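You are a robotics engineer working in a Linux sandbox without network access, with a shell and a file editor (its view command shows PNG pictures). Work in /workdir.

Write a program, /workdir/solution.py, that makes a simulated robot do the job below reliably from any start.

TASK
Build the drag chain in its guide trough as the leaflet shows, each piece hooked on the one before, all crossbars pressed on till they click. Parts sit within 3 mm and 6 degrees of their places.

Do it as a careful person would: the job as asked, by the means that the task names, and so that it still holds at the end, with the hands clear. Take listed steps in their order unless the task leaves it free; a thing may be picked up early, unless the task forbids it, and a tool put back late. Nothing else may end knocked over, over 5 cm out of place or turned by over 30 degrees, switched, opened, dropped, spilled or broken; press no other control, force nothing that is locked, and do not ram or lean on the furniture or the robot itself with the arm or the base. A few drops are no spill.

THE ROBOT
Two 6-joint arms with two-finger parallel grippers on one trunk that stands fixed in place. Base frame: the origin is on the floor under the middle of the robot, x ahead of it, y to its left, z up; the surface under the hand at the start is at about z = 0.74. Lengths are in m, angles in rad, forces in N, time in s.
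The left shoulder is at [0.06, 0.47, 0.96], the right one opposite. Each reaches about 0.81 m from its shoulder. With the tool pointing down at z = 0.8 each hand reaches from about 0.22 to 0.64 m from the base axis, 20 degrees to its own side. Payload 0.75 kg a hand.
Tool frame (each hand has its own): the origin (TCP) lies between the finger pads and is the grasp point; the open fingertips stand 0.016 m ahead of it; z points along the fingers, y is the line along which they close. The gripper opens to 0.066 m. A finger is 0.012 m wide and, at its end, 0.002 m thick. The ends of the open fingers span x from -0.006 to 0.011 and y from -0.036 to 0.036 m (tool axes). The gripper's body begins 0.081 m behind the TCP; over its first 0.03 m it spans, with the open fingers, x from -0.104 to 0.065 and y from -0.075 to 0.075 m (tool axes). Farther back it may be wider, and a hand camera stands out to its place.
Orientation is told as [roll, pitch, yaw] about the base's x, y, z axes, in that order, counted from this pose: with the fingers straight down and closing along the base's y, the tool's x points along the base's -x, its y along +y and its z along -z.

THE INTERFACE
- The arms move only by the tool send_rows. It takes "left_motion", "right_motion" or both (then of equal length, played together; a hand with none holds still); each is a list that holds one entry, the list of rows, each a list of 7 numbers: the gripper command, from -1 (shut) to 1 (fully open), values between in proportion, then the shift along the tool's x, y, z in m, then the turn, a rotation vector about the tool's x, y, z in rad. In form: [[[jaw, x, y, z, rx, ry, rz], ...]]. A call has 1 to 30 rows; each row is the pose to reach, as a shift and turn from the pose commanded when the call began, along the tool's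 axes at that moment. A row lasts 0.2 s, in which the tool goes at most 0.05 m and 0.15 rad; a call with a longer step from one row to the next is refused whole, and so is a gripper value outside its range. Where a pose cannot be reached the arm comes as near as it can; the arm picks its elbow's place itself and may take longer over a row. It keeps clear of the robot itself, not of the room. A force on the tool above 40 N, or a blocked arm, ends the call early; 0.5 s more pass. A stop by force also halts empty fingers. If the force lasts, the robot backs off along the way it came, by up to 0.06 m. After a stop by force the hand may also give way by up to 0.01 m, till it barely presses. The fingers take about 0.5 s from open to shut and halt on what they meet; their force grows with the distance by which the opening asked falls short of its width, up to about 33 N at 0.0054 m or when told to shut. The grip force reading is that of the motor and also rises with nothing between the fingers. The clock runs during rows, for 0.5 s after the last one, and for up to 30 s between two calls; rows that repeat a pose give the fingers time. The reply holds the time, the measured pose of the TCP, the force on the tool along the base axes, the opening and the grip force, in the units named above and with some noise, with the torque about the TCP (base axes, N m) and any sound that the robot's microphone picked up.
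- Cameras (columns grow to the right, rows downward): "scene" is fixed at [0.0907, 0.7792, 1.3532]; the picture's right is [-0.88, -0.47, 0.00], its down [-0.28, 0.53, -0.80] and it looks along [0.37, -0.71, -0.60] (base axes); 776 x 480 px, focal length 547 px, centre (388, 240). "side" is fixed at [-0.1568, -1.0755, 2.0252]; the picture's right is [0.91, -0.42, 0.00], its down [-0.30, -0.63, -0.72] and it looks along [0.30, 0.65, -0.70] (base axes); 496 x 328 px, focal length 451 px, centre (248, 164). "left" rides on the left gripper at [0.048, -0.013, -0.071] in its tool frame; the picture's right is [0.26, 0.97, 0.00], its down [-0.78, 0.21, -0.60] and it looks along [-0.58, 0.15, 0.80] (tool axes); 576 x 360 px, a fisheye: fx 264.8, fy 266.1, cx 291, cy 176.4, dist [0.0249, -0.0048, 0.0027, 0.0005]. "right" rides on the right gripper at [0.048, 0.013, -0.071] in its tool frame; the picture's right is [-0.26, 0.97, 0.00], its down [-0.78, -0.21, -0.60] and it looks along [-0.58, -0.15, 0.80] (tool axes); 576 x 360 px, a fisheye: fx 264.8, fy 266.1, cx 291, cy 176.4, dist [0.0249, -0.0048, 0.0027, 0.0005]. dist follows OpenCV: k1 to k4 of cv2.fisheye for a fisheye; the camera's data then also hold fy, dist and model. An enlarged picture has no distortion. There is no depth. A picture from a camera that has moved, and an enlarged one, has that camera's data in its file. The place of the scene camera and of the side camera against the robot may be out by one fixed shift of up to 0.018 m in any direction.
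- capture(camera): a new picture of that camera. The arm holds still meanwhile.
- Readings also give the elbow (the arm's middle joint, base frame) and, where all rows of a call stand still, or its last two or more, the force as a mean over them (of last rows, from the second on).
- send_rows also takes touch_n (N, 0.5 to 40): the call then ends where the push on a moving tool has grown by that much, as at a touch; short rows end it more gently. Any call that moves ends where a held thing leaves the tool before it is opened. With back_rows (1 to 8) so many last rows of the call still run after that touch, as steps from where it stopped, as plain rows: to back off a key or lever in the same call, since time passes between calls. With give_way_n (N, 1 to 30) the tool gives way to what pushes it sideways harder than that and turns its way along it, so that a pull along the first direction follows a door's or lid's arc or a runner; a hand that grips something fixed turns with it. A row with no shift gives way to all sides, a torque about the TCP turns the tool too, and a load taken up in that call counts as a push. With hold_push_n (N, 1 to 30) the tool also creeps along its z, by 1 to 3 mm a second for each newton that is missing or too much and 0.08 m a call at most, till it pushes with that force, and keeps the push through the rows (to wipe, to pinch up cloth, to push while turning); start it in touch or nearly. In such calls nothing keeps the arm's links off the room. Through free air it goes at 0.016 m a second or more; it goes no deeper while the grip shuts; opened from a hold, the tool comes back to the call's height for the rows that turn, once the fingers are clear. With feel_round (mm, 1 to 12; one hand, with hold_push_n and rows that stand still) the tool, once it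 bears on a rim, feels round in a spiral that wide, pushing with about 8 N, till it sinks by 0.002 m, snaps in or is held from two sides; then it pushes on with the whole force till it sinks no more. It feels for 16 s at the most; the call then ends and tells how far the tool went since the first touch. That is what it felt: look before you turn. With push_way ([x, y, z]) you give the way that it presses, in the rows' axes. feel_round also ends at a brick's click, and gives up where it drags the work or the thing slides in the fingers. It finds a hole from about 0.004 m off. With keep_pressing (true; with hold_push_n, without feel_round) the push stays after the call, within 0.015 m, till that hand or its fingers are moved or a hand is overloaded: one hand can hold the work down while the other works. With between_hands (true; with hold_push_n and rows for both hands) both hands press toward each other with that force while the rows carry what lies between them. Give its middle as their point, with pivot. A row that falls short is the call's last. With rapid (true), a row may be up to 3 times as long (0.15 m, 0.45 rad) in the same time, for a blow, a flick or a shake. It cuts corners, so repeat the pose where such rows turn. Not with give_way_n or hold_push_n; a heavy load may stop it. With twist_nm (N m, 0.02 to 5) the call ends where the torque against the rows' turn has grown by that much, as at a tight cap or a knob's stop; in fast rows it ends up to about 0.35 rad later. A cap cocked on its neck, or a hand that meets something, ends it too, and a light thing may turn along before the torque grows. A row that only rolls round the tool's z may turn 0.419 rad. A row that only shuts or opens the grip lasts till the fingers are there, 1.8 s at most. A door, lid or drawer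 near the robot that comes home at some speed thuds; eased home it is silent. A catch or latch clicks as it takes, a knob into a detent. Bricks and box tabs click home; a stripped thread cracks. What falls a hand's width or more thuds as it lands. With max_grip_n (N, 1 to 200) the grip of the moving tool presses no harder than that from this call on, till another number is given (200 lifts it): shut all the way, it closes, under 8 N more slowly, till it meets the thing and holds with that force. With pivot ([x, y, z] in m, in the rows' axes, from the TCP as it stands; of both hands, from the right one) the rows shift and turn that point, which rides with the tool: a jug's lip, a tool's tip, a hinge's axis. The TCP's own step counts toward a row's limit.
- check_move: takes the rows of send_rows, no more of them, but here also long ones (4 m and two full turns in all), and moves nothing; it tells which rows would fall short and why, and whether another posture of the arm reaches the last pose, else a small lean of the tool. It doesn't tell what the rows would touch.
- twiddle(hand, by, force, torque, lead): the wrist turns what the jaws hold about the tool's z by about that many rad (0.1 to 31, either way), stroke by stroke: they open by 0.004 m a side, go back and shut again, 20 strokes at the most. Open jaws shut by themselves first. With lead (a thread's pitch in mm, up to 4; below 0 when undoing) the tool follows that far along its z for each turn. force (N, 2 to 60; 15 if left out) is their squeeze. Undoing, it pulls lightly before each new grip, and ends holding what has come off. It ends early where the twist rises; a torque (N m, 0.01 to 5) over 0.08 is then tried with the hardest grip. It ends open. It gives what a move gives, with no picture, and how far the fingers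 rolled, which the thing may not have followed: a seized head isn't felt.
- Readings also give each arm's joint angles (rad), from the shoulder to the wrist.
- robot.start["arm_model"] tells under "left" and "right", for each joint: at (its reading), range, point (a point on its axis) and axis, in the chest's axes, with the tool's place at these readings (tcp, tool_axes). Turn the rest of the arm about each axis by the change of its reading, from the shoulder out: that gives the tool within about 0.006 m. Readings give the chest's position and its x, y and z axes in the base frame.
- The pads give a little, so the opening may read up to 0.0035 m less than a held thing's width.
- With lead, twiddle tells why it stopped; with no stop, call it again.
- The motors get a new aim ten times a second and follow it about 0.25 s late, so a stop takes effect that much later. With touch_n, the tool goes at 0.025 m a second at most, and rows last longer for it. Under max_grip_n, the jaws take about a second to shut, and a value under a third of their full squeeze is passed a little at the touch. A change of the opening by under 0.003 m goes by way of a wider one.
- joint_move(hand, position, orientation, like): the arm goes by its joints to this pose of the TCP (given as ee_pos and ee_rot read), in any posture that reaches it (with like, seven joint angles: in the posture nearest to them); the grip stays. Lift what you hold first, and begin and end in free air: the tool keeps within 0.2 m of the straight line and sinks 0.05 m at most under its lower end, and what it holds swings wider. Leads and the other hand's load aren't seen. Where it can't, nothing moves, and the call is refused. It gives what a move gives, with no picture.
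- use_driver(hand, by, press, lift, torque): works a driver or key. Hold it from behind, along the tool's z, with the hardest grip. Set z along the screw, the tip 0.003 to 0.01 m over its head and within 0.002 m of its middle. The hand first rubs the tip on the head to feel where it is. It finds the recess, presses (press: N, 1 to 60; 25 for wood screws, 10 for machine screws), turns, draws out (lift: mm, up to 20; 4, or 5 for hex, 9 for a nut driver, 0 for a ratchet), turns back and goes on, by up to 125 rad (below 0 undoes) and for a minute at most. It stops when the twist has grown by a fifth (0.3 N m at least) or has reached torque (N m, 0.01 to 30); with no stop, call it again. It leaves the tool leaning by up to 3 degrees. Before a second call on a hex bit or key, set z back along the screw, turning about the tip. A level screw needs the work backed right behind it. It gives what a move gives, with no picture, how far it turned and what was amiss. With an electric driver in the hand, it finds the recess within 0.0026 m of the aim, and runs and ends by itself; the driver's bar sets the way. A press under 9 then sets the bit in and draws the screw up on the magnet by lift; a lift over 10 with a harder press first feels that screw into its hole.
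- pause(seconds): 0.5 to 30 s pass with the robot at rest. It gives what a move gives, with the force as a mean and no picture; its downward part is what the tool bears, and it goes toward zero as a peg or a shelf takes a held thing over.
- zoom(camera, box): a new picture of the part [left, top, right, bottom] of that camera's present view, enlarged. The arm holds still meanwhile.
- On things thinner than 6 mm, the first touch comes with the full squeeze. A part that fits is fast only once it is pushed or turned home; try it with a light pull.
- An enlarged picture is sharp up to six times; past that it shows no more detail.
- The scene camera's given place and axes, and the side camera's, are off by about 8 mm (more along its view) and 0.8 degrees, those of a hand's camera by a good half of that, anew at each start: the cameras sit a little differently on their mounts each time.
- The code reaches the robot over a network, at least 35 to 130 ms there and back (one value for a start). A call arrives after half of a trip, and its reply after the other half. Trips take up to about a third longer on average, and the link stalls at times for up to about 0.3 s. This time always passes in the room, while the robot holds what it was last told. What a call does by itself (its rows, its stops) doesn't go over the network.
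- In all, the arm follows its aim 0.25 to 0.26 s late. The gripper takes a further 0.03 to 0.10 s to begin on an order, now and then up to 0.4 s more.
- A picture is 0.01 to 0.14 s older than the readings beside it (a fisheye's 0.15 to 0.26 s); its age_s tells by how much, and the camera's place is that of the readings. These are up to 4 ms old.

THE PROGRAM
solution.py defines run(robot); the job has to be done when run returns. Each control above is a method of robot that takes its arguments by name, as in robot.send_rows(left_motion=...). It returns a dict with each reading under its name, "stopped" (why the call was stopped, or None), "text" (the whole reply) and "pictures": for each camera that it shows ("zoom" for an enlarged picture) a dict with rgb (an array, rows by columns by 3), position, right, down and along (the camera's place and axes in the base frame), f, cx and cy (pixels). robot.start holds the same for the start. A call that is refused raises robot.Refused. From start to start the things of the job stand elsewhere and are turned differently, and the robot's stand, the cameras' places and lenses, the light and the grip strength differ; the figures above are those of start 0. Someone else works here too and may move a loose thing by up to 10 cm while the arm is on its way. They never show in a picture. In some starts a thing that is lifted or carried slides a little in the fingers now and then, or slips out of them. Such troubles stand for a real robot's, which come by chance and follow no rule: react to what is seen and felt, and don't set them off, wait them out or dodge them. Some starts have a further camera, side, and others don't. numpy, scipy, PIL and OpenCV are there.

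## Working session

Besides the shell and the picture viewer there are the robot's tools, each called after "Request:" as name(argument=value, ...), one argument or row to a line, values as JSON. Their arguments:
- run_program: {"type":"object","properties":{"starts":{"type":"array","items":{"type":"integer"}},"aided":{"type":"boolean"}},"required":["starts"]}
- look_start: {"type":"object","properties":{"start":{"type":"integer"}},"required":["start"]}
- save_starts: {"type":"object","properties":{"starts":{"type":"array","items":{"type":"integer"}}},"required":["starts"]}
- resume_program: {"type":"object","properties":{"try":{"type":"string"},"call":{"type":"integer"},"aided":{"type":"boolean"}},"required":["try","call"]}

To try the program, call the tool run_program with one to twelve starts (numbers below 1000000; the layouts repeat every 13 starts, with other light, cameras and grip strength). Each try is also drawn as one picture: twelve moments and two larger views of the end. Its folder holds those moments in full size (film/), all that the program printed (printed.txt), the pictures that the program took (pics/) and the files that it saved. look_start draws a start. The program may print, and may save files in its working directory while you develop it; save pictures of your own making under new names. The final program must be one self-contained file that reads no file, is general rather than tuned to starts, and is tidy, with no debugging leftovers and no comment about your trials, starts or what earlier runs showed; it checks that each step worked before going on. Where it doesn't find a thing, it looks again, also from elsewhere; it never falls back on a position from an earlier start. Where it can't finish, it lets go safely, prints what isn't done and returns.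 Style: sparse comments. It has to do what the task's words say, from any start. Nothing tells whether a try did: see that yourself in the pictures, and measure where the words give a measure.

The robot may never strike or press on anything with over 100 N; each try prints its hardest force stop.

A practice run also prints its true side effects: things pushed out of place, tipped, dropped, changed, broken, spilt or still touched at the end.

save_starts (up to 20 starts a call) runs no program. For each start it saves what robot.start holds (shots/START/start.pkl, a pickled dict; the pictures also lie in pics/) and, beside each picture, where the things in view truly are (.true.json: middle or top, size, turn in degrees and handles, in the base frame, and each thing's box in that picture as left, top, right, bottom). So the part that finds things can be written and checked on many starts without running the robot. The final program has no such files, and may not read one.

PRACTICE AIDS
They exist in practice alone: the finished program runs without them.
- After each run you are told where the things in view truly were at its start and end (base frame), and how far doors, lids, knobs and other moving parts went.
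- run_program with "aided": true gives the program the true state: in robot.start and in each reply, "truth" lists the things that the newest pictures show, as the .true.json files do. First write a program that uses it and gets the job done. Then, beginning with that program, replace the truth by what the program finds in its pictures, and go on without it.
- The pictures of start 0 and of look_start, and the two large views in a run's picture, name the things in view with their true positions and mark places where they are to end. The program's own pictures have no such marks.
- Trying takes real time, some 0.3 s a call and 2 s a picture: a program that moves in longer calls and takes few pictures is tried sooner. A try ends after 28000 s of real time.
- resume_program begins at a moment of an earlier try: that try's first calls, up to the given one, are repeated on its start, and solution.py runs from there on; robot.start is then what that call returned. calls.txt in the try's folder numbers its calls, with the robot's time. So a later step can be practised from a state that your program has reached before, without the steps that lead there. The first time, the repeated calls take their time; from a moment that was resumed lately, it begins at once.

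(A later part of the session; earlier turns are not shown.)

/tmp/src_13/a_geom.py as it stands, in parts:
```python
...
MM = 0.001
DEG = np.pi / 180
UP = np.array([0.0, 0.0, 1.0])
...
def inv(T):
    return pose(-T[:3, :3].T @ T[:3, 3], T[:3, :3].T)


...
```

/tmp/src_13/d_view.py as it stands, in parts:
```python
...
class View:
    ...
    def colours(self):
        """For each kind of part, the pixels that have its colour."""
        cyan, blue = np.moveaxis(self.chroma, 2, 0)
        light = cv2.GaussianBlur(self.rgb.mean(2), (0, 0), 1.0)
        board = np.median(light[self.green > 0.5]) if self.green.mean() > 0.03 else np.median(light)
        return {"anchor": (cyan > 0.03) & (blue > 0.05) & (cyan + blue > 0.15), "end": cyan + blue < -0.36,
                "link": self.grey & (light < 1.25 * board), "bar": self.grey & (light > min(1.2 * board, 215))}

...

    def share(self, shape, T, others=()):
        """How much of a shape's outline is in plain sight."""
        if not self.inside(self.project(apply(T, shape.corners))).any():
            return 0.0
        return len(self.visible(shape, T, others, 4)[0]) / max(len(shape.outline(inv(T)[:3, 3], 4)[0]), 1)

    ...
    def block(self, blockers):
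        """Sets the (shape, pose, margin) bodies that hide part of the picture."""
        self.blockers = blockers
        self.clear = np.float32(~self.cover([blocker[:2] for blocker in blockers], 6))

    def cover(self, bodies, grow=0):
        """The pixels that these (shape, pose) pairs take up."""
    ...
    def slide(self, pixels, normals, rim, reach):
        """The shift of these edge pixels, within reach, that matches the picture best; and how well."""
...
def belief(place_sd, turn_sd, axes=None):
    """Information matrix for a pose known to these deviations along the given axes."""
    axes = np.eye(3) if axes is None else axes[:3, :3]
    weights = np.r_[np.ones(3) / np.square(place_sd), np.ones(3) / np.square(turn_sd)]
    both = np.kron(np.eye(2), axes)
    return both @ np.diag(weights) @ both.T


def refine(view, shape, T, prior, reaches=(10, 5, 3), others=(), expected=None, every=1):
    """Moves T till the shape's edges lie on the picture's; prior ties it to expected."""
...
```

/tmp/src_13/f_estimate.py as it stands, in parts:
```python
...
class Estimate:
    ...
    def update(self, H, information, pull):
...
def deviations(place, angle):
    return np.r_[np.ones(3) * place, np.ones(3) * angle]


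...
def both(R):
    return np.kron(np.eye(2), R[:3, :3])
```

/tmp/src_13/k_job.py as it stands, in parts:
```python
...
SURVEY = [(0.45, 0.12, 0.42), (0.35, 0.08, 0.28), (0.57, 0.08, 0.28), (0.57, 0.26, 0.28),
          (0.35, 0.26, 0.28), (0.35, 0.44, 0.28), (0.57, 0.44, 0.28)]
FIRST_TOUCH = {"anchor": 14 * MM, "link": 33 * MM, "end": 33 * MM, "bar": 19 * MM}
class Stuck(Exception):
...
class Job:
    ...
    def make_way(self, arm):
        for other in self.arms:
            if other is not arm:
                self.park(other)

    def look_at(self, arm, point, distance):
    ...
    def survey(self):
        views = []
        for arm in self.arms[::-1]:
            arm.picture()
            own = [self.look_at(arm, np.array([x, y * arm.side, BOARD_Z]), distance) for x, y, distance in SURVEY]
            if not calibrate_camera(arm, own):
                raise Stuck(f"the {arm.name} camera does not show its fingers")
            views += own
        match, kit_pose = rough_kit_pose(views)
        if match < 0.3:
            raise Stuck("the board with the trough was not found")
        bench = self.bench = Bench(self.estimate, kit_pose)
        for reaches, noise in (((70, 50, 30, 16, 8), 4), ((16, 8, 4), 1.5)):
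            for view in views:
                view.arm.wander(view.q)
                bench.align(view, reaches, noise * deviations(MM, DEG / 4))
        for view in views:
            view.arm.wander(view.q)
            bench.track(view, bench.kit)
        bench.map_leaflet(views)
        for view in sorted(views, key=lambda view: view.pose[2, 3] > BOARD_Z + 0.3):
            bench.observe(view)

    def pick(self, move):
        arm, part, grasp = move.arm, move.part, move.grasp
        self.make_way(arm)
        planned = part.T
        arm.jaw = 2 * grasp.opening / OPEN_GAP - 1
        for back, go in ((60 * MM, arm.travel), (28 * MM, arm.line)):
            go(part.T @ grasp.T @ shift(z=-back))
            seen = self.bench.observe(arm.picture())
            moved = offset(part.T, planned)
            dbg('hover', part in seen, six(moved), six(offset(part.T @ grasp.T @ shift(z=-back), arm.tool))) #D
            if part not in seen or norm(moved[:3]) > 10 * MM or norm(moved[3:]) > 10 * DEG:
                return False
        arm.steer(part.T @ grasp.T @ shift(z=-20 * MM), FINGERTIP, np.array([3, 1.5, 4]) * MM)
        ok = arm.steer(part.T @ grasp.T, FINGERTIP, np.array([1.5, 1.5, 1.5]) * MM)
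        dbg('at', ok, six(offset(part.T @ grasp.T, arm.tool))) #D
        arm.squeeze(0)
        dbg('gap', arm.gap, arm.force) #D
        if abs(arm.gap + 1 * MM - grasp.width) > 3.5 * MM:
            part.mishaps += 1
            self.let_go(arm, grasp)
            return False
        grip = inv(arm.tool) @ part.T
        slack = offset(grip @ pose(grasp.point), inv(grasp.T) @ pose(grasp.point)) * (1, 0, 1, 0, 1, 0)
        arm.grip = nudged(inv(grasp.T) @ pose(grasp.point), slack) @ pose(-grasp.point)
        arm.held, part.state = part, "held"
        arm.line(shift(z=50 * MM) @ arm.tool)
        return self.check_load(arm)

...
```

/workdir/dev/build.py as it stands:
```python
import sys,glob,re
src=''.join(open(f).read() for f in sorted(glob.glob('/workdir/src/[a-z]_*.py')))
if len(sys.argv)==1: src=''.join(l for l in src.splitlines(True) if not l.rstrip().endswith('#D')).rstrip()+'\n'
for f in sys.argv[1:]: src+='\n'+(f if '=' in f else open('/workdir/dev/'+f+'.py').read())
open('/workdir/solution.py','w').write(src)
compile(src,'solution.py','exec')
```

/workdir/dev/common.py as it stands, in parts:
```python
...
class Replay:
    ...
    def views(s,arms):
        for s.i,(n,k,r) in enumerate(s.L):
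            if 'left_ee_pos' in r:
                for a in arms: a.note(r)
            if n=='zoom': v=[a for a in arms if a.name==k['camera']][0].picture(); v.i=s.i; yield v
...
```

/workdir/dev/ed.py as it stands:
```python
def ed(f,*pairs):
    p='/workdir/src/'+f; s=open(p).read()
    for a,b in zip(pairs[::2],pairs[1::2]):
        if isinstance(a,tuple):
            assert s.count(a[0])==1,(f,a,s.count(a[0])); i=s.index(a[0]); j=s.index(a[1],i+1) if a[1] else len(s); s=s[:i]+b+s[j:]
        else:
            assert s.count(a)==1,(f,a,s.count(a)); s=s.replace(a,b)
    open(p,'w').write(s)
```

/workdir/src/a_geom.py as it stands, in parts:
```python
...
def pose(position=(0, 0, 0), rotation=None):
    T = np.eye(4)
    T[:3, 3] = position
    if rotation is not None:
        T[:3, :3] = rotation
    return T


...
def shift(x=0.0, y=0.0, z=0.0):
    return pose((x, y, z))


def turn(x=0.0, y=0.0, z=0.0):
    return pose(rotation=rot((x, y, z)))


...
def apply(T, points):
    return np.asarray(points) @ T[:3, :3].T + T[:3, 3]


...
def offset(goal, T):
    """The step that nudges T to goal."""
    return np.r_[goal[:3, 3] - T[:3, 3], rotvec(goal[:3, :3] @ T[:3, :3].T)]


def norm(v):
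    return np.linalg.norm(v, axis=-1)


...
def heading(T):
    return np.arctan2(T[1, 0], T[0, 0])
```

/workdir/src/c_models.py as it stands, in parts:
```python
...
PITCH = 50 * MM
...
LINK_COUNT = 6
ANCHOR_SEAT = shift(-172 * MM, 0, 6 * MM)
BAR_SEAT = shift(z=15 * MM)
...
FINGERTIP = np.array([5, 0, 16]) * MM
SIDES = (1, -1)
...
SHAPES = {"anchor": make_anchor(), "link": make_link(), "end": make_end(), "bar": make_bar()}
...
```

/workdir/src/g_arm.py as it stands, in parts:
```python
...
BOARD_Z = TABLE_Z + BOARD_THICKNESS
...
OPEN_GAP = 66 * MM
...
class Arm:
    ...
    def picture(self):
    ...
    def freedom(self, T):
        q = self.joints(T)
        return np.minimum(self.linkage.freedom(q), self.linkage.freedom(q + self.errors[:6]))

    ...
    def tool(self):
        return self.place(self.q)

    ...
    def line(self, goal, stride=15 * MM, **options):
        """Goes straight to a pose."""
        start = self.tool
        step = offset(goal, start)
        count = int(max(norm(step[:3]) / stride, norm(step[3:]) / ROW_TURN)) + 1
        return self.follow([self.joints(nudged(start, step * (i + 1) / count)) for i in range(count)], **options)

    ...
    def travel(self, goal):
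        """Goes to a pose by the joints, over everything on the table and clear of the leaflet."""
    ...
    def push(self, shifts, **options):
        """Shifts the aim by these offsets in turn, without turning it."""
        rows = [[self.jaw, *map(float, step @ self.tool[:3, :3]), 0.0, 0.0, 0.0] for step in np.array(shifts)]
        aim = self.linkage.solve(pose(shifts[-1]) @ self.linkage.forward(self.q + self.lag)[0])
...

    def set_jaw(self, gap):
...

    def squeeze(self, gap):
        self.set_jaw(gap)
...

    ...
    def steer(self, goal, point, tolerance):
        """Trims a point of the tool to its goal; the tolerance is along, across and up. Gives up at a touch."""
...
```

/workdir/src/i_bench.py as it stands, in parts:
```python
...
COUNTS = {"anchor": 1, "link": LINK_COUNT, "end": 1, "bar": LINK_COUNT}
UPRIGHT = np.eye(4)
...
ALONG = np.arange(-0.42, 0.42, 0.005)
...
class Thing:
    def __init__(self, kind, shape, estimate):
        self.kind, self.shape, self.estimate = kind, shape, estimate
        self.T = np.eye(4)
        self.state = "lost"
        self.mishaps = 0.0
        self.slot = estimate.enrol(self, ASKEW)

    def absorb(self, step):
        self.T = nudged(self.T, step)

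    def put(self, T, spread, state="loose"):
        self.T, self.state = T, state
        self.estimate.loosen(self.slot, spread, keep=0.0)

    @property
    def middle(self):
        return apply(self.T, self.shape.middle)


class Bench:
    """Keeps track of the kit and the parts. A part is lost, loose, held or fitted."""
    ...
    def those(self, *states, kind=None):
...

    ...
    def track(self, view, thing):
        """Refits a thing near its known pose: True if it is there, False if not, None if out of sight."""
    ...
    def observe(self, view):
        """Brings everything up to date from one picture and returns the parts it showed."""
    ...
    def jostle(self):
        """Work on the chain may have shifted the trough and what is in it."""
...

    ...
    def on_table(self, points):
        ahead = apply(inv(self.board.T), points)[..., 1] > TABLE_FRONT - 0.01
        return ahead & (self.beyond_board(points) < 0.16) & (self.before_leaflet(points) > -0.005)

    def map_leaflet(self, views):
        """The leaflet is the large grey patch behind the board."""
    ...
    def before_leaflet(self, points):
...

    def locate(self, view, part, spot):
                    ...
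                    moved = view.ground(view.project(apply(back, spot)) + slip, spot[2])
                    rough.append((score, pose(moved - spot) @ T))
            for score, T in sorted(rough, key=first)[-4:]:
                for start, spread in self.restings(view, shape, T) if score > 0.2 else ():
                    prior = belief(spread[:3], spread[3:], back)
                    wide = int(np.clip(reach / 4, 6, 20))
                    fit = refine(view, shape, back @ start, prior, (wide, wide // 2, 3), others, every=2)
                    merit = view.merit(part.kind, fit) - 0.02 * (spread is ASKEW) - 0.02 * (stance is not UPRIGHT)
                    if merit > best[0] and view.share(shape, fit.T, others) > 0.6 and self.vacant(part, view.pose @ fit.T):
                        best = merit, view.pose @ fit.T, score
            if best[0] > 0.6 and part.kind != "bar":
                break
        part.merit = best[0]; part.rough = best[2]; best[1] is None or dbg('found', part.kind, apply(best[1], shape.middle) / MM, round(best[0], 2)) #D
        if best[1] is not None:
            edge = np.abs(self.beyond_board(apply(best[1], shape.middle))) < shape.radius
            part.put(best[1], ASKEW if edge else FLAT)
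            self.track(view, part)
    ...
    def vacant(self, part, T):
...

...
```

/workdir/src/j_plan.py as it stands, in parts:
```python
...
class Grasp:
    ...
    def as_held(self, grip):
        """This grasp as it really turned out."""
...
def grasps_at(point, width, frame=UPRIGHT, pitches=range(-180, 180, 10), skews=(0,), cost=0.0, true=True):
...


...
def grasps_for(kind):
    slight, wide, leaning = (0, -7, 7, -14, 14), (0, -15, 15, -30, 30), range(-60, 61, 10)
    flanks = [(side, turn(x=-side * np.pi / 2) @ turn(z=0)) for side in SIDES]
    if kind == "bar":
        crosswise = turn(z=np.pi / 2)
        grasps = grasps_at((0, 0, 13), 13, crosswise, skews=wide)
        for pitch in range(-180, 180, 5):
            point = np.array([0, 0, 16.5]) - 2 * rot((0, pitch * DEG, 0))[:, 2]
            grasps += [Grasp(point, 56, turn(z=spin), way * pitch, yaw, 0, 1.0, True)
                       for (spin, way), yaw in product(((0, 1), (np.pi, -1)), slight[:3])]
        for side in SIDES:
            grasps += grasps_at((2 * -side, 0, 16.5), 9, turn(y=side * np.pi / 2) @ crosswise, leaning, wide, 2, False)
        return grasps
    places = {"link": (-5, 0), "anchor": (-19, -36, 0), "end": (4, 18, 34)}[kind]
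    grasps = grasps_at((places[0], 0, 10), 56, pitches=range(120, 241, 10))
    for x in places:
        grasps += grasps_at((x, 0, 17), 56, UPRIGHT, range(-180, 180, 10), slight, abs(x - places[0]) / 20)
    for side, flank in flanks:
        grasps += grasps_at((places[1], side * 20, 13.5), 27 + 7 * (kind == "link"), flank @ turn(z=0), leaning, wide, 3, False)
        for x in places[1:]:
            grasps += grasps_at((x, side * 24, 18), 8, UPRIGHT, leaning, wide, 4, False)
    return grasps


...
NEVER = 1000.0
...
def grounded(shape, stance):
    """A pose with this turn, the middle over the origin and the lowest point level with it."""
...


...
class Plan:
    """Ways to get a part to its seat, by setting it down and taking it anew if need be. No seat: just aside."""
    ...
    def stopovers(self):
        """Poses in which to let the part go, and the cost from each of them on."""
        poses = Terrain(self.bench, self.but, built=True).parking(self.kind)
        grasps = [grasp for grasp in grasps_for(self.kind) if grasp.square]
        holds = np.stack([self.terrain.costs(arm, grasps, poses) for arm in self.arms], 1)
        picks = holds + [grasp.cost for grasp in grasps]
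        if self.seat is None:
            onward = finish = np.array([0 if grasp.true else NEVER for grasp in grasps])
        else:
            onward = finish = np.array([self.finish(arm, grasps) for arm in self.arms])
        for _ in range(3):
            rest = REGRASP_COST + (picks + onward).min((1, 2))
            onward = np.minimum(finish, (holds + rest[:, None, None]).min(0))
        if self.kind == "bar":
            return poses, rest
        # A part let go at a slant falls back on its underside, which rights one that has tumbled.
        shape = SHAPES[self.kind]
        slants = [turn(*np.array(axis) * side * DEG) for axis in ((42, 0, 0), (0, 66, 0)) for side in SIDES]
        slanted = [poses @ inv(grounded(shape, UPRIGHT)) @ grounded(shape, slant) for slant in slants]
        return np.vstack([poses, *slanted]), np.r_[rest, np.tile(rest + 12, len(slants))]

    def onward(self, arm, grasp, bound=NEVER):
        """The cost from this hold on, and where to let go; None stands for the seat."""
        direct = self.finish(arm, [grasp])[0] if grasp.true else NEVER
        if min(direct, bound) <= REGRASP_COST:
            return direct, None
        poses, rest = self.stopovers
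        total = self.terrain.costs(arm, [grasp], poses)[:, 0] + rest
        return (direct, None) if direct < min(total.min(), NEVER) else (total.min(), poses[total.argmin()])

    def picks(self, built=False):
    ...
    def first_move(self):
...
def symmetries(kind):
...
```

```bash
cd /workdir; python3 - <<'E'
exec(open('/workdir/dev/ed.py').read())
ed('j_plan.py',
'''    flanks = [(side, turn(x=-side * np.pi / 2) @ turn(z=0)) for side in SIDES]
''','',
('    for side, flank in flanks:','        for x in places[1:]'),'''    flank, height = {"link": (-13, 34), "anchor": (-19, 27), "end": (18, 27)}[kind]
    for side in SIDES:
        grasps += grasps_at((flank, side * 20, height / 2), height, turn(x=-side * np.pi / 2), leaning, wide, 3, False)
''')
ed('i_bench.py','self.mishaps = 0.0','self.failed_grasps = []',
'''    @property
    def middle(self):''','''    def bad_luck(self, grasp):
        return sum(0.5 + 1.5 * (failed.width == grasp.width) for failed in self.failed_grasps)

    @property
    def middle(self):''')
ed('k_job.py',
'''            bench.track(view, bench.kit)
        bench.map_leaflet(views)
''','''            bench.track(view, bench.board)
        bench.trough.put(bench.board.T, deviations((1.5 * MM, 1.5 * MM, 0), (0, 0, 0.3 * DEG)))
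        bench.map_leaflet(views)
        for arm in self.arms:
            arm.room_ahead = bench.before_leaflet
''',
('    def pick(self, move):',None),'''    def search(self, kind):
        """Looks for lost parts: where they last were, then all over the table."""
        places = [part.middle for part in self.bench.those("lost", kind=kind) if self.bench.on_table(part.middle)]
        places += [np.array([x + 0.02, side * (y + 0.03), 0]) for side in SIDES for x, y, _ in SURVEY]
        for x, y, _ in places:
            dbg('SEARCH', kind, x, y) #D
            arm = max(self.arms, key=lambda arm: arm.side * y)
            self.bench.observe(self.look_at(arm, np.array([x, y, BOARD_Z]), 0.24))
            if not self.bench.those("lost", kind=kind):
                return
            self.bench.tumbled = True

    def pick(self, move):
        arm, part, grasp = move.arm, move.part, move.grasp
        self.make_way(arm)
        planned = part.T
        arm.set_jaw(OPEN_GAP)
        for back, go in ((65 * MM, arm.travel), (30 * MM, arm.line)):
            go(part.T @ grasp.T @ shift(z=-back))
            seen = self.bench.observe(arm.picture())
            moved = offset(part.T, planned)
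            dbg('hover', part in seen, six(moved), six(offset(part.T @ grasp.T @ shift(z=-back), arm.tool))) #D
            if part.state == "lost":
                self.search(part.kind)
                return False
            if norm(moved[:3]) > 10 * MM or norm(moved[3:]) > 8 * DEG:
                return False
            arm.set_jaw(grasp.opening)
        arm.steer(part.T @ grasp.T @ shift(z=-24 * MM), FINGERTIP, (4, 2, 7))
        miss = arm.steer(part.T @ grasp.T, FINGERTIP, (2, 2, 1.5))
        dbg('at', round(miss / MM, 1), six(offset(part.T @ grasp.T, arm.tool))) #D
        grip = inv(arm.tool) @ part.T
        if miss < 7 * MM:
            arm.squeeze(0)
        dbg('gap', arm.gap, arm.force) #D
        if not -6 * MM < arm.gap - grasp.width < (3 if grasp.square else 8) * MM:
            part.failed_grasps.append(grasp)
            self.let_go(arm, part, part.T, grasp)
            return False
        arm.held, arm.grip, part.state = part, centred(grip, grasp), "held"
        arm.line(shift(z=45 * MM) @ arm.tool)
        return self.look_loaded(arm, grasp)

    def look_loaded(self, arm, grasp=None):
        """Takes a picture with a part in the hand; False if the part is not seen there."""
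        view = arm.picture()
        found = fit_load(view, grasp)
        self.bench.observe(view)
        return found

    def let_go(self, arm, part, T, grasp, state="loose"):
        arm.held = None
        part.put(T, deviations(1.5 * MM, 2 * DEG), state)
        arm.squeeze(grasp.opening)
        arm.push(np.outer([4, 10, 20, 35, 50, 55, 55], -arm.tool[:3, 2]) * MM)
        return part in self.bench.observe(arm.picture())

    def put_down(self, move, T):
        arm, part = move.arm, move.part
        arm.travel(shift(z=45 * MM) @ T @ inv(arm.grip))
        self.look_loaded(arm)
        arm.line(shift(z=14 * MM) @ T @ inv(arm.grip))
        arm.steer(T @ inv(arm.grip), apply(arm.grip, part.shape.middle), (5, 5, 1.2))
        seen = self.let_go(arm, part, arm.tool @ arm.grip, move.grasp)
        dbg('PARKED', seen, six(offset(part.T, T))) #D
        if part.state == "lost":
            self.search(part.kind)

    def seat(self, kind, index):
        trough = self.bench.trough.T @ ANCHOR_SEAT
        if kind == "anchor":
            return trough
        if kind == "bar":
            link = inv(trough) @ self.chain[index].T
            x, y, _ = apply(link, (0, 0, 27 * MM))
            return trough @ shift(x, y) @ turn(z=heading(link)) @ BAR_SEAT
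        x, y, _ = apply(inv(trough) @ self.chain[index - 1].T, (PITCH / 2, 0, 17 * MM))
        return trough @ shift(x + PITCH / 2, y)

    def fit(self, move, index):
        """Lowers the held part into its seat and lets go. False if it is still in the hand."""
        arm, part, kind = move.arm, move.part, move.part.kind
        flip = max(symmetries(kind), key=lambda flip: arm.freedom(self.seat(kind, index) @ flip @ inv(arm.grip)))

        def hover(height):
            return shift(z=FIRST_TOUCH[kind] + height) @ self.seat(kind, index) @ flip @ inv(arm.grip)

        arm.travel(hover(32 * MM))
        for _ in range(3):
            if not self.look_loaded(arm) or not move.grasp.as_held(arm.grip).true:
                return False
            arm.line(hover(14 * MM))
            if norm(offset(hover(0), arm.tool)[3:]) > 1.2 * DEG:
                arm.line(hover(11 * MM))
            self.look_loaded(arm)
            dbg('line', six(offset(hover(0), arm.tool))) #D
            seat = self.seat(kind, index) @ flip
            stretch = apply(inv(self.bench.trough.T @ ANCHOR_SEAT), seat[:3, 3])[0] - index * PITCH
            down = self.sink(arm, seat, 0 if kind == "bar" else np.clip(-stretch, -1.5 * MM, 1.5 * MM))
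            self.bench.jostle()
            if down:
                seen = self.let_go(arm, part, seat, move.grasp, "fitted")
                miss = both(inv(self.bench.trough.T)) @ offset(part.T, self.seat(kind, index) @ flip)
                dbg('FITTED', kind, index, seen, six(miss), apply(inv(self.bench.trough.T @ ANCHOR_SEAT), part.T[:3, 3]) / MM, arm.snaps, arm.pops) #D
                return True
            arm.push(np.outer([5, 10, 20, 30, 30], UP) * MM)
            arm.line(hover(32 * MM))
        return False

    def sink(self, arm, seat, slack):
        """Sinks the held part step by step and stirs it where it is held up. True once it is down."""
        kind, snaps = arm.held.kind, arm.snaps
        goal, axes = seat @ inv(arm.grip), self.bench.trough.T[:3, :3].T
        point = apply(arm.grip, (0 if kind == "bar" else -PITCH / 2, 0, 0))
        free, stirs = [arm.force[2]], 0
        for _ in range(32):
            miss = axes @ arm.miss(goal, point)
            height, load = -miss[2], arm.force[2] - np.median(free)
            low = height < 4.5 * MM
            if arm.snaps > snaps or low and load > (22 if kind == "bar" else 3.5) or height < -3 * MM:
                arm.push([UP * max(load - 2, 0) / 2 * MM] * 2)
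                return True
            if height > FIRST_TOUCH[kind] + 2 * MM:
                free.append(arm.force[2])
            miss[0] += slack * (height < 12 * MM)
            sideways = 0.6 * miss[:2] * (np.abs(miss[:2]) > 0.4 * MM)
            step, rows = np.r_[sideways, -4 * MM] @ axes, []
            if load > 3 and not low:
                stirs += 1
                if stirs > 5 or load > 20:
                    return False
                step = np.r_[sideways, -2 * MM * (load < 6)] @ axes
                angles = np.linspace(0, 3 * np.pi, 13)
                radii = (2 + 0.6 * stirs) * MM * np.minimum(2 * np.sin(angles / 3), 1)
                rows = list(step + np.c_[radii * np.cos(angles), radii * np.sin(angles)] @ axes[:2])
            arm.push([step / 2, *rows, step, step])
            dbg('  sink', len(rows), -axes @ arm.miss(goal, point) / MM, axes @ arm.force, arm.snaps, arm.pops) #D
        return False

    def carry_out(self, move, index=None):
        """Makes one move; True if it ends with the part in its seat."""
        arm, part = move.arm, move.part
        dbg('MOVE', part.kind, index, arm.name, round(move.cost, 1), part.middle / MM, move.grasp.name) #D
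        try:
            if not self.pick(move) and arm.held is None:
                return False
            _, stop = move.plan.onward(arm, move.grasp.as_held(arm.grip))
            if stop is None and self.fit(move, index):
                return True
            if stop is None:
                part.failed_grasps.append(move.grasp)
                _, stop = Plan(self.bench, self.arms, [part]).onward(arm, move.grasp.as_held(arm.grip))
            dbg('put down', round(_, 1), stop[:3, 3] / MM) #D
            self.put_down(move, stop)
        except Dropped:
            dbg('DROPPED', arm.tool[:3, 3] / MM) #D
            part.T, part.state, arm.held = arm.tool @ arm.grip, "lost", None
            self.bench.tumbled = True
            arm.set_jaw(OPEN_GAP)
            self.search(part.kind)
        return False

    def install(self, kind, index):
        for _ in range(8):
            if not self.bench.those("loose", kind=kind):
                self.search(kind)
            parts = self.bench.those("loose", kind=kind)
            move = parts and Plan(self.bench, self.arms, parts, self.seat(kind, index)).first_move()
            if not move:
                raise Stuck(f"no {kind} within reach")
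            if self.carry_out(move, index):
                return move.part
        raise Stuck(f"the {kind} would not go in")

    def gather(self):
        """Fetches the parts that the finished chain would shield from the hands."""
        for part in self.bench.parts[1:] * 2:
            if part.state == "loose":
                plan = Plan(self.bench, self.arms, [part])
                now, later = (min((move.cost for move in plan.picks(built)), default=NEVER) for built in (False, True))
                move = later > now + 3 and plan.first_move()
                if move:
                    self.carry_out(move)

    def build(self):
        self.survey()
        self.gather()
        for index, kind in enumerate(["anchor"] + ["link"] * LINK_COUNT + ["end"]):
            if index > LIMIT: break #D
            self.chain.append(self.install(kind, index))
        for index in range(1, LINK_COUNT + 1):
            if index > LIMIT: break #D
            self.install("bar", index)


def centred(grip, grasp):
    """The part's pose in the tool frame once the fingers have centred it."""
    return shift(y=-apply(grip, grasp.point)[1]) @ grip


def fit_load(view, grasp=None):
    """Refits the held part in the tool frame. A fresh grasp may have squared it up, and it may slide."""
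    arm, shape, kind, back = view.arm, view.arm.held.shape, view.arm.held.kind, inv(view.arm.camera)

    def turned(vector):
        return pose(FINGERTIP) @ turn(*vector) @ pose(-FINGERTIP) @ arm.grip

    def best(grips, swing, reaches):
        prior = belief(np.array([2.5, 0.6, 2.5]) * MM, np.array(swing) * DEG, back)
        fits = [refine(view, shape, back @ grip, prior, reaches) for grip in grips]
        return max(((view.merit(kind, fit), fit.T) for fit in fits), key=first)

    grips = [arm.grip]
    if grasp:
        axis = arm.grip[:3, :3] @ grasp.axis
        skew = np.cross(axis * np.sign(axis[1]), (0, 1, 0))
        grips = [turned(share * skew) for share in np.linspace(1, 0, 1 + int(norm(skew) / (3 * DEG)))]
    merit, T = best(grips, (0.6, 0.6, 0.8) if kind == "bar" else (1, 2, 1), (12, 6, 3))
    if merit < 0.55:
        down = -arm.tool[2, :3]
        slid = [pose(down * drop * MM) @ pose(FINGERTIP) @ turn(y=swing * DEG) @ pose(-FINGERTIP) @ grip
                for grip in grips[::2] for drop in (0, 4, 8, 12) for swing in (0, -10, 10, -22, 22)]
        other, U = best(slid, (4, 8, 4), (20, 10, 5, 3))
        dbg('   slid?', round(merit, 2), round(other, 2), six(offset(arm.camera @ U, arm.grip))) #D
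        if other > merit + 0.1:
            merit, T = other, U
    dbg('load', round(merit, 2), six(offset(arm.camera @ T, arm.grip)), arm.gap) #D
    if merit > 0.35:
        arm.grip = arm.camera @ T
    view.block(view.blockers + [(shape, back @ arm.grip, 0.5 * MM)])
    return merit > 0.35


def run(robot):
    job = Job(robot)
    robot.job = job #D
    try:
        job.build()
    except Stuck as reason:
        print("Not done:", reason)
''')
E
cat > dev/hook.py <<'E'
import pickle as _pk, time as _tm
np.set_printoptions(precision=1,suppress=True,linewidth=170,formatter={'float':lambda v:f'{v:.1f}'})
def six(v): return np.r_[v[:3]/MM,v[3:]/DEG]
class Logged:
    job=None
    def __init__(s,robot):
        s.robot=robot; s.start=robot.start; s.Refused=robot.Refused; s.log=[('start',{},s.strip(robot.start))]; s.truth=robot.start.get('truth'); s.t=0; s.snaps={}
        global ROBOT; ROBOT=s; s.f=open('notes.txt','w')
    def strip(s,r):
        r=dict(r); r['pictures']={k:{a:b for a,b in p.items() if a!='rgb'} for k,p in r.get('pictures',{}).items()}; return r
    def snap(s):
        j=s.job; b=j and j.bench
        if not b: return
        s.snaps[len(s.log)]=dict(cov=np.float32(j.estimate.cov),leaflet=b.leaflet,tumbled=b.tumbled,chain=[b.parts.index(p) for p in j.chain],
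            things=[(t.T,t.state) for t in [b.board,b.trough,*b.parts]],
            arms=[dict(errors=a.errors.copy(),camera=a.camera,told_camera=a.told_camera,grip=a.grip,held=None if a.held is None else b.parts.index(a.held),gap=a.gap,q=a.q,last_seen_from=a.last_seen_from) for a in j.arms])
    def __getattr__(s,n):
        def f(**k):
            if n=='zoom': s.snap()
            r=getattr(s.robot,n)(**k); s.log.append((n,k,s.strip(r))); s.t=r.get('time_s',s.t)
            if n in('zoom','capture') and r.get('truth'): s.truth=r['truth']
            if r['stopped']: dbg('STOPPED',r['stopped'][:110])
            if r.get('heard') not in (None,'snap'): dbg('HEARD',r['heard'])
            return r
        return f
    def save(s): _pk.dump(s.log,open('log.pkl','wb')); _pk.dump(s.snaps,open('snaps.pkl','wb')); dbg('END cpu',round(_tm.process_time())); s.f.close()
def dbg(*a): print(f'[{len(ROBOT.log)-1}]',*a,file=ROBOT.f,flush=True)
LIMIT=99
_run=run
def run(robot):
    r=Logged(robot)
    try: _run(r)
    except BaseException:
        import traceback; dbg(traceback.format_exc()); print('CRASH')
    finally: r.save()
E
cat >> dev/common.py <<'E'
import os
LIMIT=99
def rundir(a):
    n,s=a.split('_'); return f'/workdir/runs/{int(n):03d}_start{s}'
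class RR(Replay):
    i=0
    def __init__(s,run):
        Replay.__init__(s,run if '/' in run else rundir(run))
        s.files=dict(zip([i for i,l in enumerate(s.L) if l[0]=='zoom'],sorted(glob.glob(s.dir+'/pics/*_zoom.png'),key=lambda f:int(os.path.basename(f).split('_')[0]))))
    def zoom(s,**k): s.i+=1; assert s.L[s.i][0]=='zoom'; return Replay.zoom(s)
    def send_rows(s,**k): s.i+=1; assert s.L[s.i][0]=='send_rows'; return s.L[s.i][2]
    @cached_property
    def snaps(s): return pickle.load(open(s.dir+'/snaps.pkl','rb'))
    def restore(s,i):
        i=max(k for k in s.snaps if k<=i); S=s.snaps[i]; j=Job(s); b=j.bench=Bench(j.estimate,np.eye(4))
        j.estimate.cov=np.float64(S['cov']); b.leaflet=S['leaflet']; b.tumbled=S['tumbled']; j.chain=[b.parts[k] for k in S['chain']]
        for t,(T,st) in zip([b.board,b.trough,*b.parts],S['things']): t.T,t.state=T,st
        for a,d in zip(j.arms,S['arms']):
            a.__dict__.update(d); a.errors=a.errors.copy(); a.held=None if d['held'] is None else b.parts[d['held']]; a.room_ahead=b.before_leaflet
        s.i=i-1; a=[a for a in j.arms if a.name==s.L[i][1]['camera']][0]
        return j,a.picture()
E
cat > dev/t_plan.py <<'E'
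exec(open('/workdir/dev/common.py').read())
def surveyed(run):
    f='/tmp/sv_'+run.split('/')[-1]+'.pkl'
    R=Replay(run); j=Job(R); arms=j.arms
    if os.path.exists(f):
        S=pickle.load(open(f,'rb')); B=j.bench=Bench(j.estimate,np.eye(4)); B.leaflet=S[0]
        for t,(T,st) in zip([B.board,B.trough,*B.parts],S[1]): t.T,t.state=T,st
        for a,e in zip(arms,S[2]): a.errors=e
        return j
    V=list(R.views(arms)); V=V[9:]+V[1:8]; it=iter(V)
    j.look_at=lambda *a:next(it)
    for a in arms: a.picture=lambda:0
    j.survey(); B=j.bench
    pickle.dump((B.leaflet,[(t.T,t.state) for t in [B.board,B.trough,*B.parts]],[a.errors for a in arms]),open(f,'wb'))
    return j
for run in sorted(glob.glob('runs/012_*')):
    s=int(run.split('start')[1])
    if len(sys.argv)>1 and str(s) not in sys.argv: continue
    j=surveyed(run); n=[0]; t0=time.time(); print(s,'layout',s%13,'lost',[p.kind for p in j.bench.those('lost')])
    def co(m,index=None):
        n[0]+=1; c,stop=m.plan.onward(m.arm,m.grasp)
        if m.cost>7 or stop is not None: print('  ',m.part.kind,index,round(m.cost,1),m.part.middle,m.arm.name,m.grasp.name,None if stop is None else (stop[:2,3],round(stop[2,2],1)))
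        if stop is None: m.part.T=j.seat(m.part.kind,index); m.part.state='fitted'; return True
        m.part.T=stop
    j.carry_out=co; j.survey=lambda:0
    try: j.build()
    except Stuck as e: print('  STUCK',e)
    print('  moves',n,'time',round(time.time()-t0))
E
python3 dev/t_plan.py
```

```text
26 layout 0 lost []
   end 7 9.2 [ 0.55 -0.02  0.77] right [ 4  0 17] w56 f[0. 0. 0.] p30 y0 r7 (array([ 0.34, -0.23]), np.float64(1.0))
   bar 6 13.2 [ 0.61 -0.25  0.75] right [ 2.  0. 17.] w56 f[  0.   0. 180.] p100 y0 r0 (array([ 0.34, -0.03]), np.float64(0.0))
   bar 6 7.3 [ 0.33 -0.04  0.76] right [ 1.  0. 15.] w56 f[  0.   0. 180.] p35 y0 r0 None
  moves [16] time 9
28 layout 2 lost []
   anchor 0 15.7 [0.63 0.2  0.77] left [ 0 24 18] w8 f[0. 0. 0.] p20 y15 r-15 (array([0.36, 0.06]), np.float64(1.0))
   link 3 3.1 [ 0.58 -0.33  0.76] right [-5  0 17] w56 f[0. 0. 0.] p10 y0 r0 (array([0.35, 0.01]), np.float64(1.0))
   link 4 3.4 [ 0.47 -0.2   0.77] right [-5  0 17] w56 f[  0.   0. 180.] p0 y0 r0 (array([ 0.35, -0.02]), np.float64(1.0))
   link 5 7.6 [0.68 0.38 0.76] left [-5  0 17] w56 f[0. 0. 0.] p20 y0 r0 (array([0.36, 0.1 ]), np.float64(1.0))
   link 6 12.2 [ 0.65 -0.2   0.76] right [-5  0 17] w56 f[  0.   0. 180.] p30 y7 r-14 (array([ 0.36, -0.26]), np.float64(1.0))
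   bar 4 3.7 [ 0.35 -0.17  0.76] right [ 0  0 13] w13 f[ 0.  0. 90.] p0 y0 r0 (array([ 0.36, -0.02]), np.float64(1.0))
  moves [20] time 6
30 layout 4 lost []
   link 6 8.1 [ 0.67 -0.29  0.76] right [-5  0 17] w56 f[0. 0. 0.] p-20 y0 r7 (array([ 0.44, -0.29]), np.float64(1.0))
  STUCK no bar within reach
  moves [14] time 4
31 layout 5 lost []
   link 5 3.2 [0.34 0.31 0.77] left [-5  0 17] w56 f[0. 0. 0.] p10 y0 r0 (array([ 0.36, -0.01]), np.float64(1.0))
   link 6 5.6 [0.63 0.26 0.77] left [-5  0 17] w56 f[0. 0. 0.] p20 y0 r0 (array([ 0.36, -0.01]), np.float64(1.0))
   end 7 10.0 [ 0.6  -0.11  0.77] right [ 4  0 17] w56 f[0. 0. 0.] p20 y-7 r14 (array([ 0.48, -0.41]), np.float64(1.0))
  moves [17] time 5
33 layout 7 lost []
  moves [14] time 4
35 layout 9 lost []
   link 6 9.0 [ 0.67 -0.31  0.76] right [-5  0 17] w56 f[0. 0. 0.] p10 y0 r14 (array([ 0.43, -0.31]), np.float64(1.0))
   end 7 8.5 [ 0.59 -0.14  0.77] right [ 4  0 17] w56 f[0. 0. 0.] p0 y0 r14 (array([ 0.36, -0.22]), np.float64(1.0))
  moves [16] time 5
36 layout 10 lost []
   end None 35.1 [ 0.64 -0.    0.77] left [34 24 18] w8 f[  0.   0. 180.] p-50 y30 r30 (array([0.38, 0.07]), np.float64(0.7))
   bar 3 4.0 [ 0.4  -0.09  0.76] right [ 0  0 13] w13 f[ 0.  0. 90.] p0 y0 r0 (array([ 0.35, -0.01]), np.float64(1.0))
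   bar 6 13.2 [0.63 0.13 0.76] left [ 0  0 13] w13 f[ -0.  -0. -90.] p-50 y-15 r0 (array([ 0.38, -0.03]), np.float64(1.0))
  moves [17] time 4
37 layout 11 lost []
   anchor 0 8.3 [ 0.57 -0.05  0.77] right [-36   0  17] w56 f[  0.   0. 180.] p30 y0 r0 (array([0.39, 0.02]), np.float64(1.0))
   link 5 3.7 [0.54 0.29 0.76] left [-5  0 17] w56 f[  0.   0. 180.] p-10 y0 r0 (array([0.38, 0.02]), np.float64(1.0))
   link 6 7.9 [0.62 0.16 0.77] left [-5  0 17] w56 f[0. 0. 0.] p-20 y0 r-7 (array([ 0.38, -0.04]), np.float64(1.0))
  moves [17] time 4
```

```bash
cd /workdir; python3 - <<'E'
import sys; sys.argv=['x','99']
exec(open('/workdir/dev/t_plan.py').read())
j=surveyed('runs/012_start30'); B=j.bench
print(ALONG[B.leaflet<.9][[0,-1]],B.leaflet[B.leaflet<.9][::10],B.board.T[:3,3])
for p in B.parts:
    pl=Plan(B,j.arms,[p]); print(p.kind,p.middle,round(heading(p.T)/DEG),[(round(m.cost,1),m.arm.name,m.grasp.name) for b in (0,1) for m in pl.picks(b)[:1]] if p.kind=='bar' else '')
E
```

```text
[-0.27  0.18] [0.27 0.26 0.25 0.25 0.24 0.24 0.23 0.23 0.23 0.28] [0.48 0.04 0.75]
anchor [0.61 0.21 0.77] -100 
link [ 0.38 -0.17  0.77] -52 
link [ 0.48 -0.28  0.77] 86 
link [ 0.67 -0.29  0.76] -45 
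link [0.49 0.46 0.76] -108 
link [0.68 0.35 0.76] 4 
link [0.37 0.44 0.76] 130 
end [ 0.59 -0.15  0.77] -150 
bar [0.3  0.14 0.75] -9 [(np.float64(0.0), 'left', '[ 0  0 13] w13 f[ 0.  0. 90.] p0 y0 r0'), (np.float64(0.0), 'left', '[ 0  0 13] w13 f[ 0.  0. 90.] p0 y0 r0')]
bar [0.32 0.03 0.76] -101 [(np.float64(0.0), 'left', '[ 0  0 13] w13 f[ 0.  0. 90.] p20 y0 r0'), (np.float64(0.0), 'left', '[ 0  0 13] w13 f[ 0.  0. 90.] p20 y0 r0')]
bar [ 0.35 -0.03  0.76] -36 [(np.float64(0.0), 'right', '[ 0  0 13] w13 f[ 0.  0. 90.] p0 y0 r0'), (np.float64(0.0), 'right', '[ 0  0 13] w13 f[ 0.  0. 90.] p0 y0 r0')]
bar [ 0.72 -0.12  0.75] -95 []
bar [0.39 0.27 0.76] -56 [(np.float64(0.0), 'left', '[ 0  0 13] w13 f[ 0.  0. 90.] p0 y0 r0'), (np.float64(0.0), 'left', '[ 0  0 13] w13 f[ 0.  0. 90.] p0 y0 r0')]
bar [0.35 0.17 0.76] -131 [(np.float64(0.0), 'left', '[ 0  0 13] w13 f[ 0.  0. 90.] p0 y0 r0'), (np.float64(0.0), 'left', '[ 0  0 13] w13 f[ 0.  0. 90.] p0 y0 r0')]
```

```bash
cd /workdir; python3 - <<'E'
exec(open('/workdir/dev/ed.py').read())
ed('d_view.py','''    def share(self''','''    def stands_out(self, kind, T, others):
        """False where the part's colour runs on beyond its outline, as it does on paper."""
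        body = [(SHAPES[kind], T)]
        ring = self.cover(body, 10) & ~self.cover(body + [other[:2] for other in others], 3) & (self.clear > 0)
        return self.colours[kind][ring].sum() < (0.2 if kind == "bar" else 0.5) * ring.sum()

    def share(self''')
ed('i_bench.py','''                    if merit > best[0] and view.share(shape, fit.T, others) > 0.6 and self.vacant(part, view.pose @ fit.T):''',
'''                    if (merit > best[0] and view.share(shape, fit.T, others) > 0.6
                            and self.vacant(part, view.pose @ fit.T) and view.stands_out(part.kind, fit.T, others)):''',
'(self.before_leaflet(points) > -0.005)','(self.before_leaflet(points) > 0.003)')
ed('j_plan.py',
('''        if self.kind == "bar":
            return poses, rest''','    def onward('),'''        shape = SHAPES[self.kind]
        upright = poses[:, 2, 2] > 0.5
        spots = poses[upright] @ inv(grounded(shape, UPRIGHT))
        stops = [(poses, rest)]
        for (x, y, cost), side in product(SLANTS[:1] if self.kind == "bar" else SLANTS, SIDES):
            stops.append((spots @ grounded(shape, turn(side * x * DEG, side * y * DEG)), rest[upright] + cost))
        return [np.concatenate(column) for column in zip(*stops)]

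''',
'''LANE = ''','''# A part let go at a slant falls back on its underside, which also rights one that has tumbled.
SLANTS = [(15, 0, 3), (0, 20, 3), (42, 0, 12), (0, 66, 12)]
LANE = ''')
E
rm /tmp/sv_*; python3 - <<'E'
import sys; sys.argv=['x','99']
exec(open('/workdir/dev/t_plan.py').read())
COUNTS.update(bar=9,link=8)
for run in sorted(glob.glob('runs/012_*'))+sorted(glob.glob('runs/013_*')):
    if '012' in run: j=surveyed(run)
    else: j=Job(RR(run)); j.survey()
    B=j.bench
    print(run,[(k,len(B.those('loose',kind=k)),round(float(min(p.merit for p in B.those('loose',kind=k))),2)) for k in COUNTS])
    for k in ('bar','link'):
        if len(B.those('loose',kind=k))>6: print([(p.middle,round(float(p.merit),2)) for p in B.those('loose',kind=k)])
E
rm /tmp/sv_*; python3 dev/t_plan.py 30 36
```

```text
runs/012_start26 [('anchor', 1, 0.68), ('link', 6, 0.55), ('end', 1, 0.76), ('bar', 6, 0.48)]
runs/012_start28 [('anchor', 1, 0.77), ('link', 6, 0.66), ('end', 1, 0.75), ('bar', 6, 0.61)]
runs/012_start30 [('anchor', 1, 0.72), ('link', 6, 0.57), ('end', 1, 0.64), ('bar', 6, 0.61)]
runs/012_start31 [('anchor', 1, 0.67), ('link', 6, 0.61), ('end', 1, 0.74), ('bar', 6, 0.54)]
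runs/012_start33 [('anchor', 1, 0.76), ('link', 6, 0.58), ('end', 1, 0.73), ('bar', 6, 0.57)]
runs/012_start35 [('anchor', 1, 0.59), ('link', 6, 0.52), ('end', 1, 0.63), ('bar', 6, 0.62)]
runs/012_start36 [('anchor', 1, 0.65), ('link', 6, 0.57), ('end', 1, 0.72), ('bar', 6, 0.6)]
runs/012_start37 [('anchor', 1, 0.62), ('link', 6, 0.53), ('end', 1, 0.72), ('bar', 6, 0.57)]
runs/013_start0 [('anchor', 1, 0.63), ('link', 6, 0.54), ('end', 1, 0.59), ('bar', 7, 0.48)]
[(array([ 0.33, -0.09,  0.76]), 0.69), (array([ 0.58, -0.19,  0.76]), 0.6), (array([ 0.61, -0.25,  0.76]), 0.56), (array([0.28, 0.2 , 0.76]), 0.66), (array([0.37, 0.19, 0.76]), 0.67), (array([0.36, 0.45, 0.75]), 0.7), (array([ 0.23, -0.17,  0.75]), 0.48)]
runs/013_start1 [('anchor', 1, 0.72), ('link', 6, 0.63), ('end', 1, 0.7), ('bar', 6, 0.52)]
runs/013_start3 [('anchor', 1, 0.72), ('link', 6, 0.61), ('end', 1, 0.67), ('bar', 6, 0.58)]
runs/013_start7 [('anchor', 1, 0.62), ('link', 5, 0.53), ('end', 1, 0.62), ('bar', 6, 0.62)]
30 layout 4 lost []
   bar None 8.7 [ 0.58 -0.01  0.76] left [ 0  0 13] w13 f[ 0.  0. 90.] p-40 y0 r0 (array([0.4 , 0.08]), np.float64(1.0))
   link 6 8.1 [ 0.67 -0.29  0.76] right [-5  0 17] w56 f[0. 0. 0.] p-20 y0 r7 (array([ 0.38, -0.14]), np.float64(1.0))
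   bar 6 3.3 [0.3  0.14 0.75] left [ 0  0 13] w13 f[ 0.  0. 90.] p0 y0 r0 (array([0.34, 0.02]), np.float64(1.0))
  moves [17] time 9
36 layout 10 lost []
   end None 27.2 [ 0.64 -0.    0.77] left [34 24 18] w8 f[  0.   0. 180.] p-50 y30 r30 (array([0.4 , 0.14]), np.float64(1.0))
   end 7 3.5 [0.4  0.14 0.77] left [ 4  0 17] w56 f[0. 0. 0.] p0 y0 r0 (array([0.36, 0.04]), np.float64(1.0))
   bar 3 4.0 [ 0.4  -0.09  0.76] right [ 0  0 13] w13 f[ 0.  0. 90.] p0 y0 r0 (array([ 0.35, -0.01]), np.float64(1.0))
   bar 6 13.2 [0.63 0.13 0.76] left [ 0  0 13] w13 f[ -0.  -0. -90.] p-50 y-15 r0 (array([ 0.38, -0.03]), np.float64(1.0))
  moves [18] time 6
```

```bash
cd /workdir; python3 dev/build.py hook
```

```text
(no output)
```

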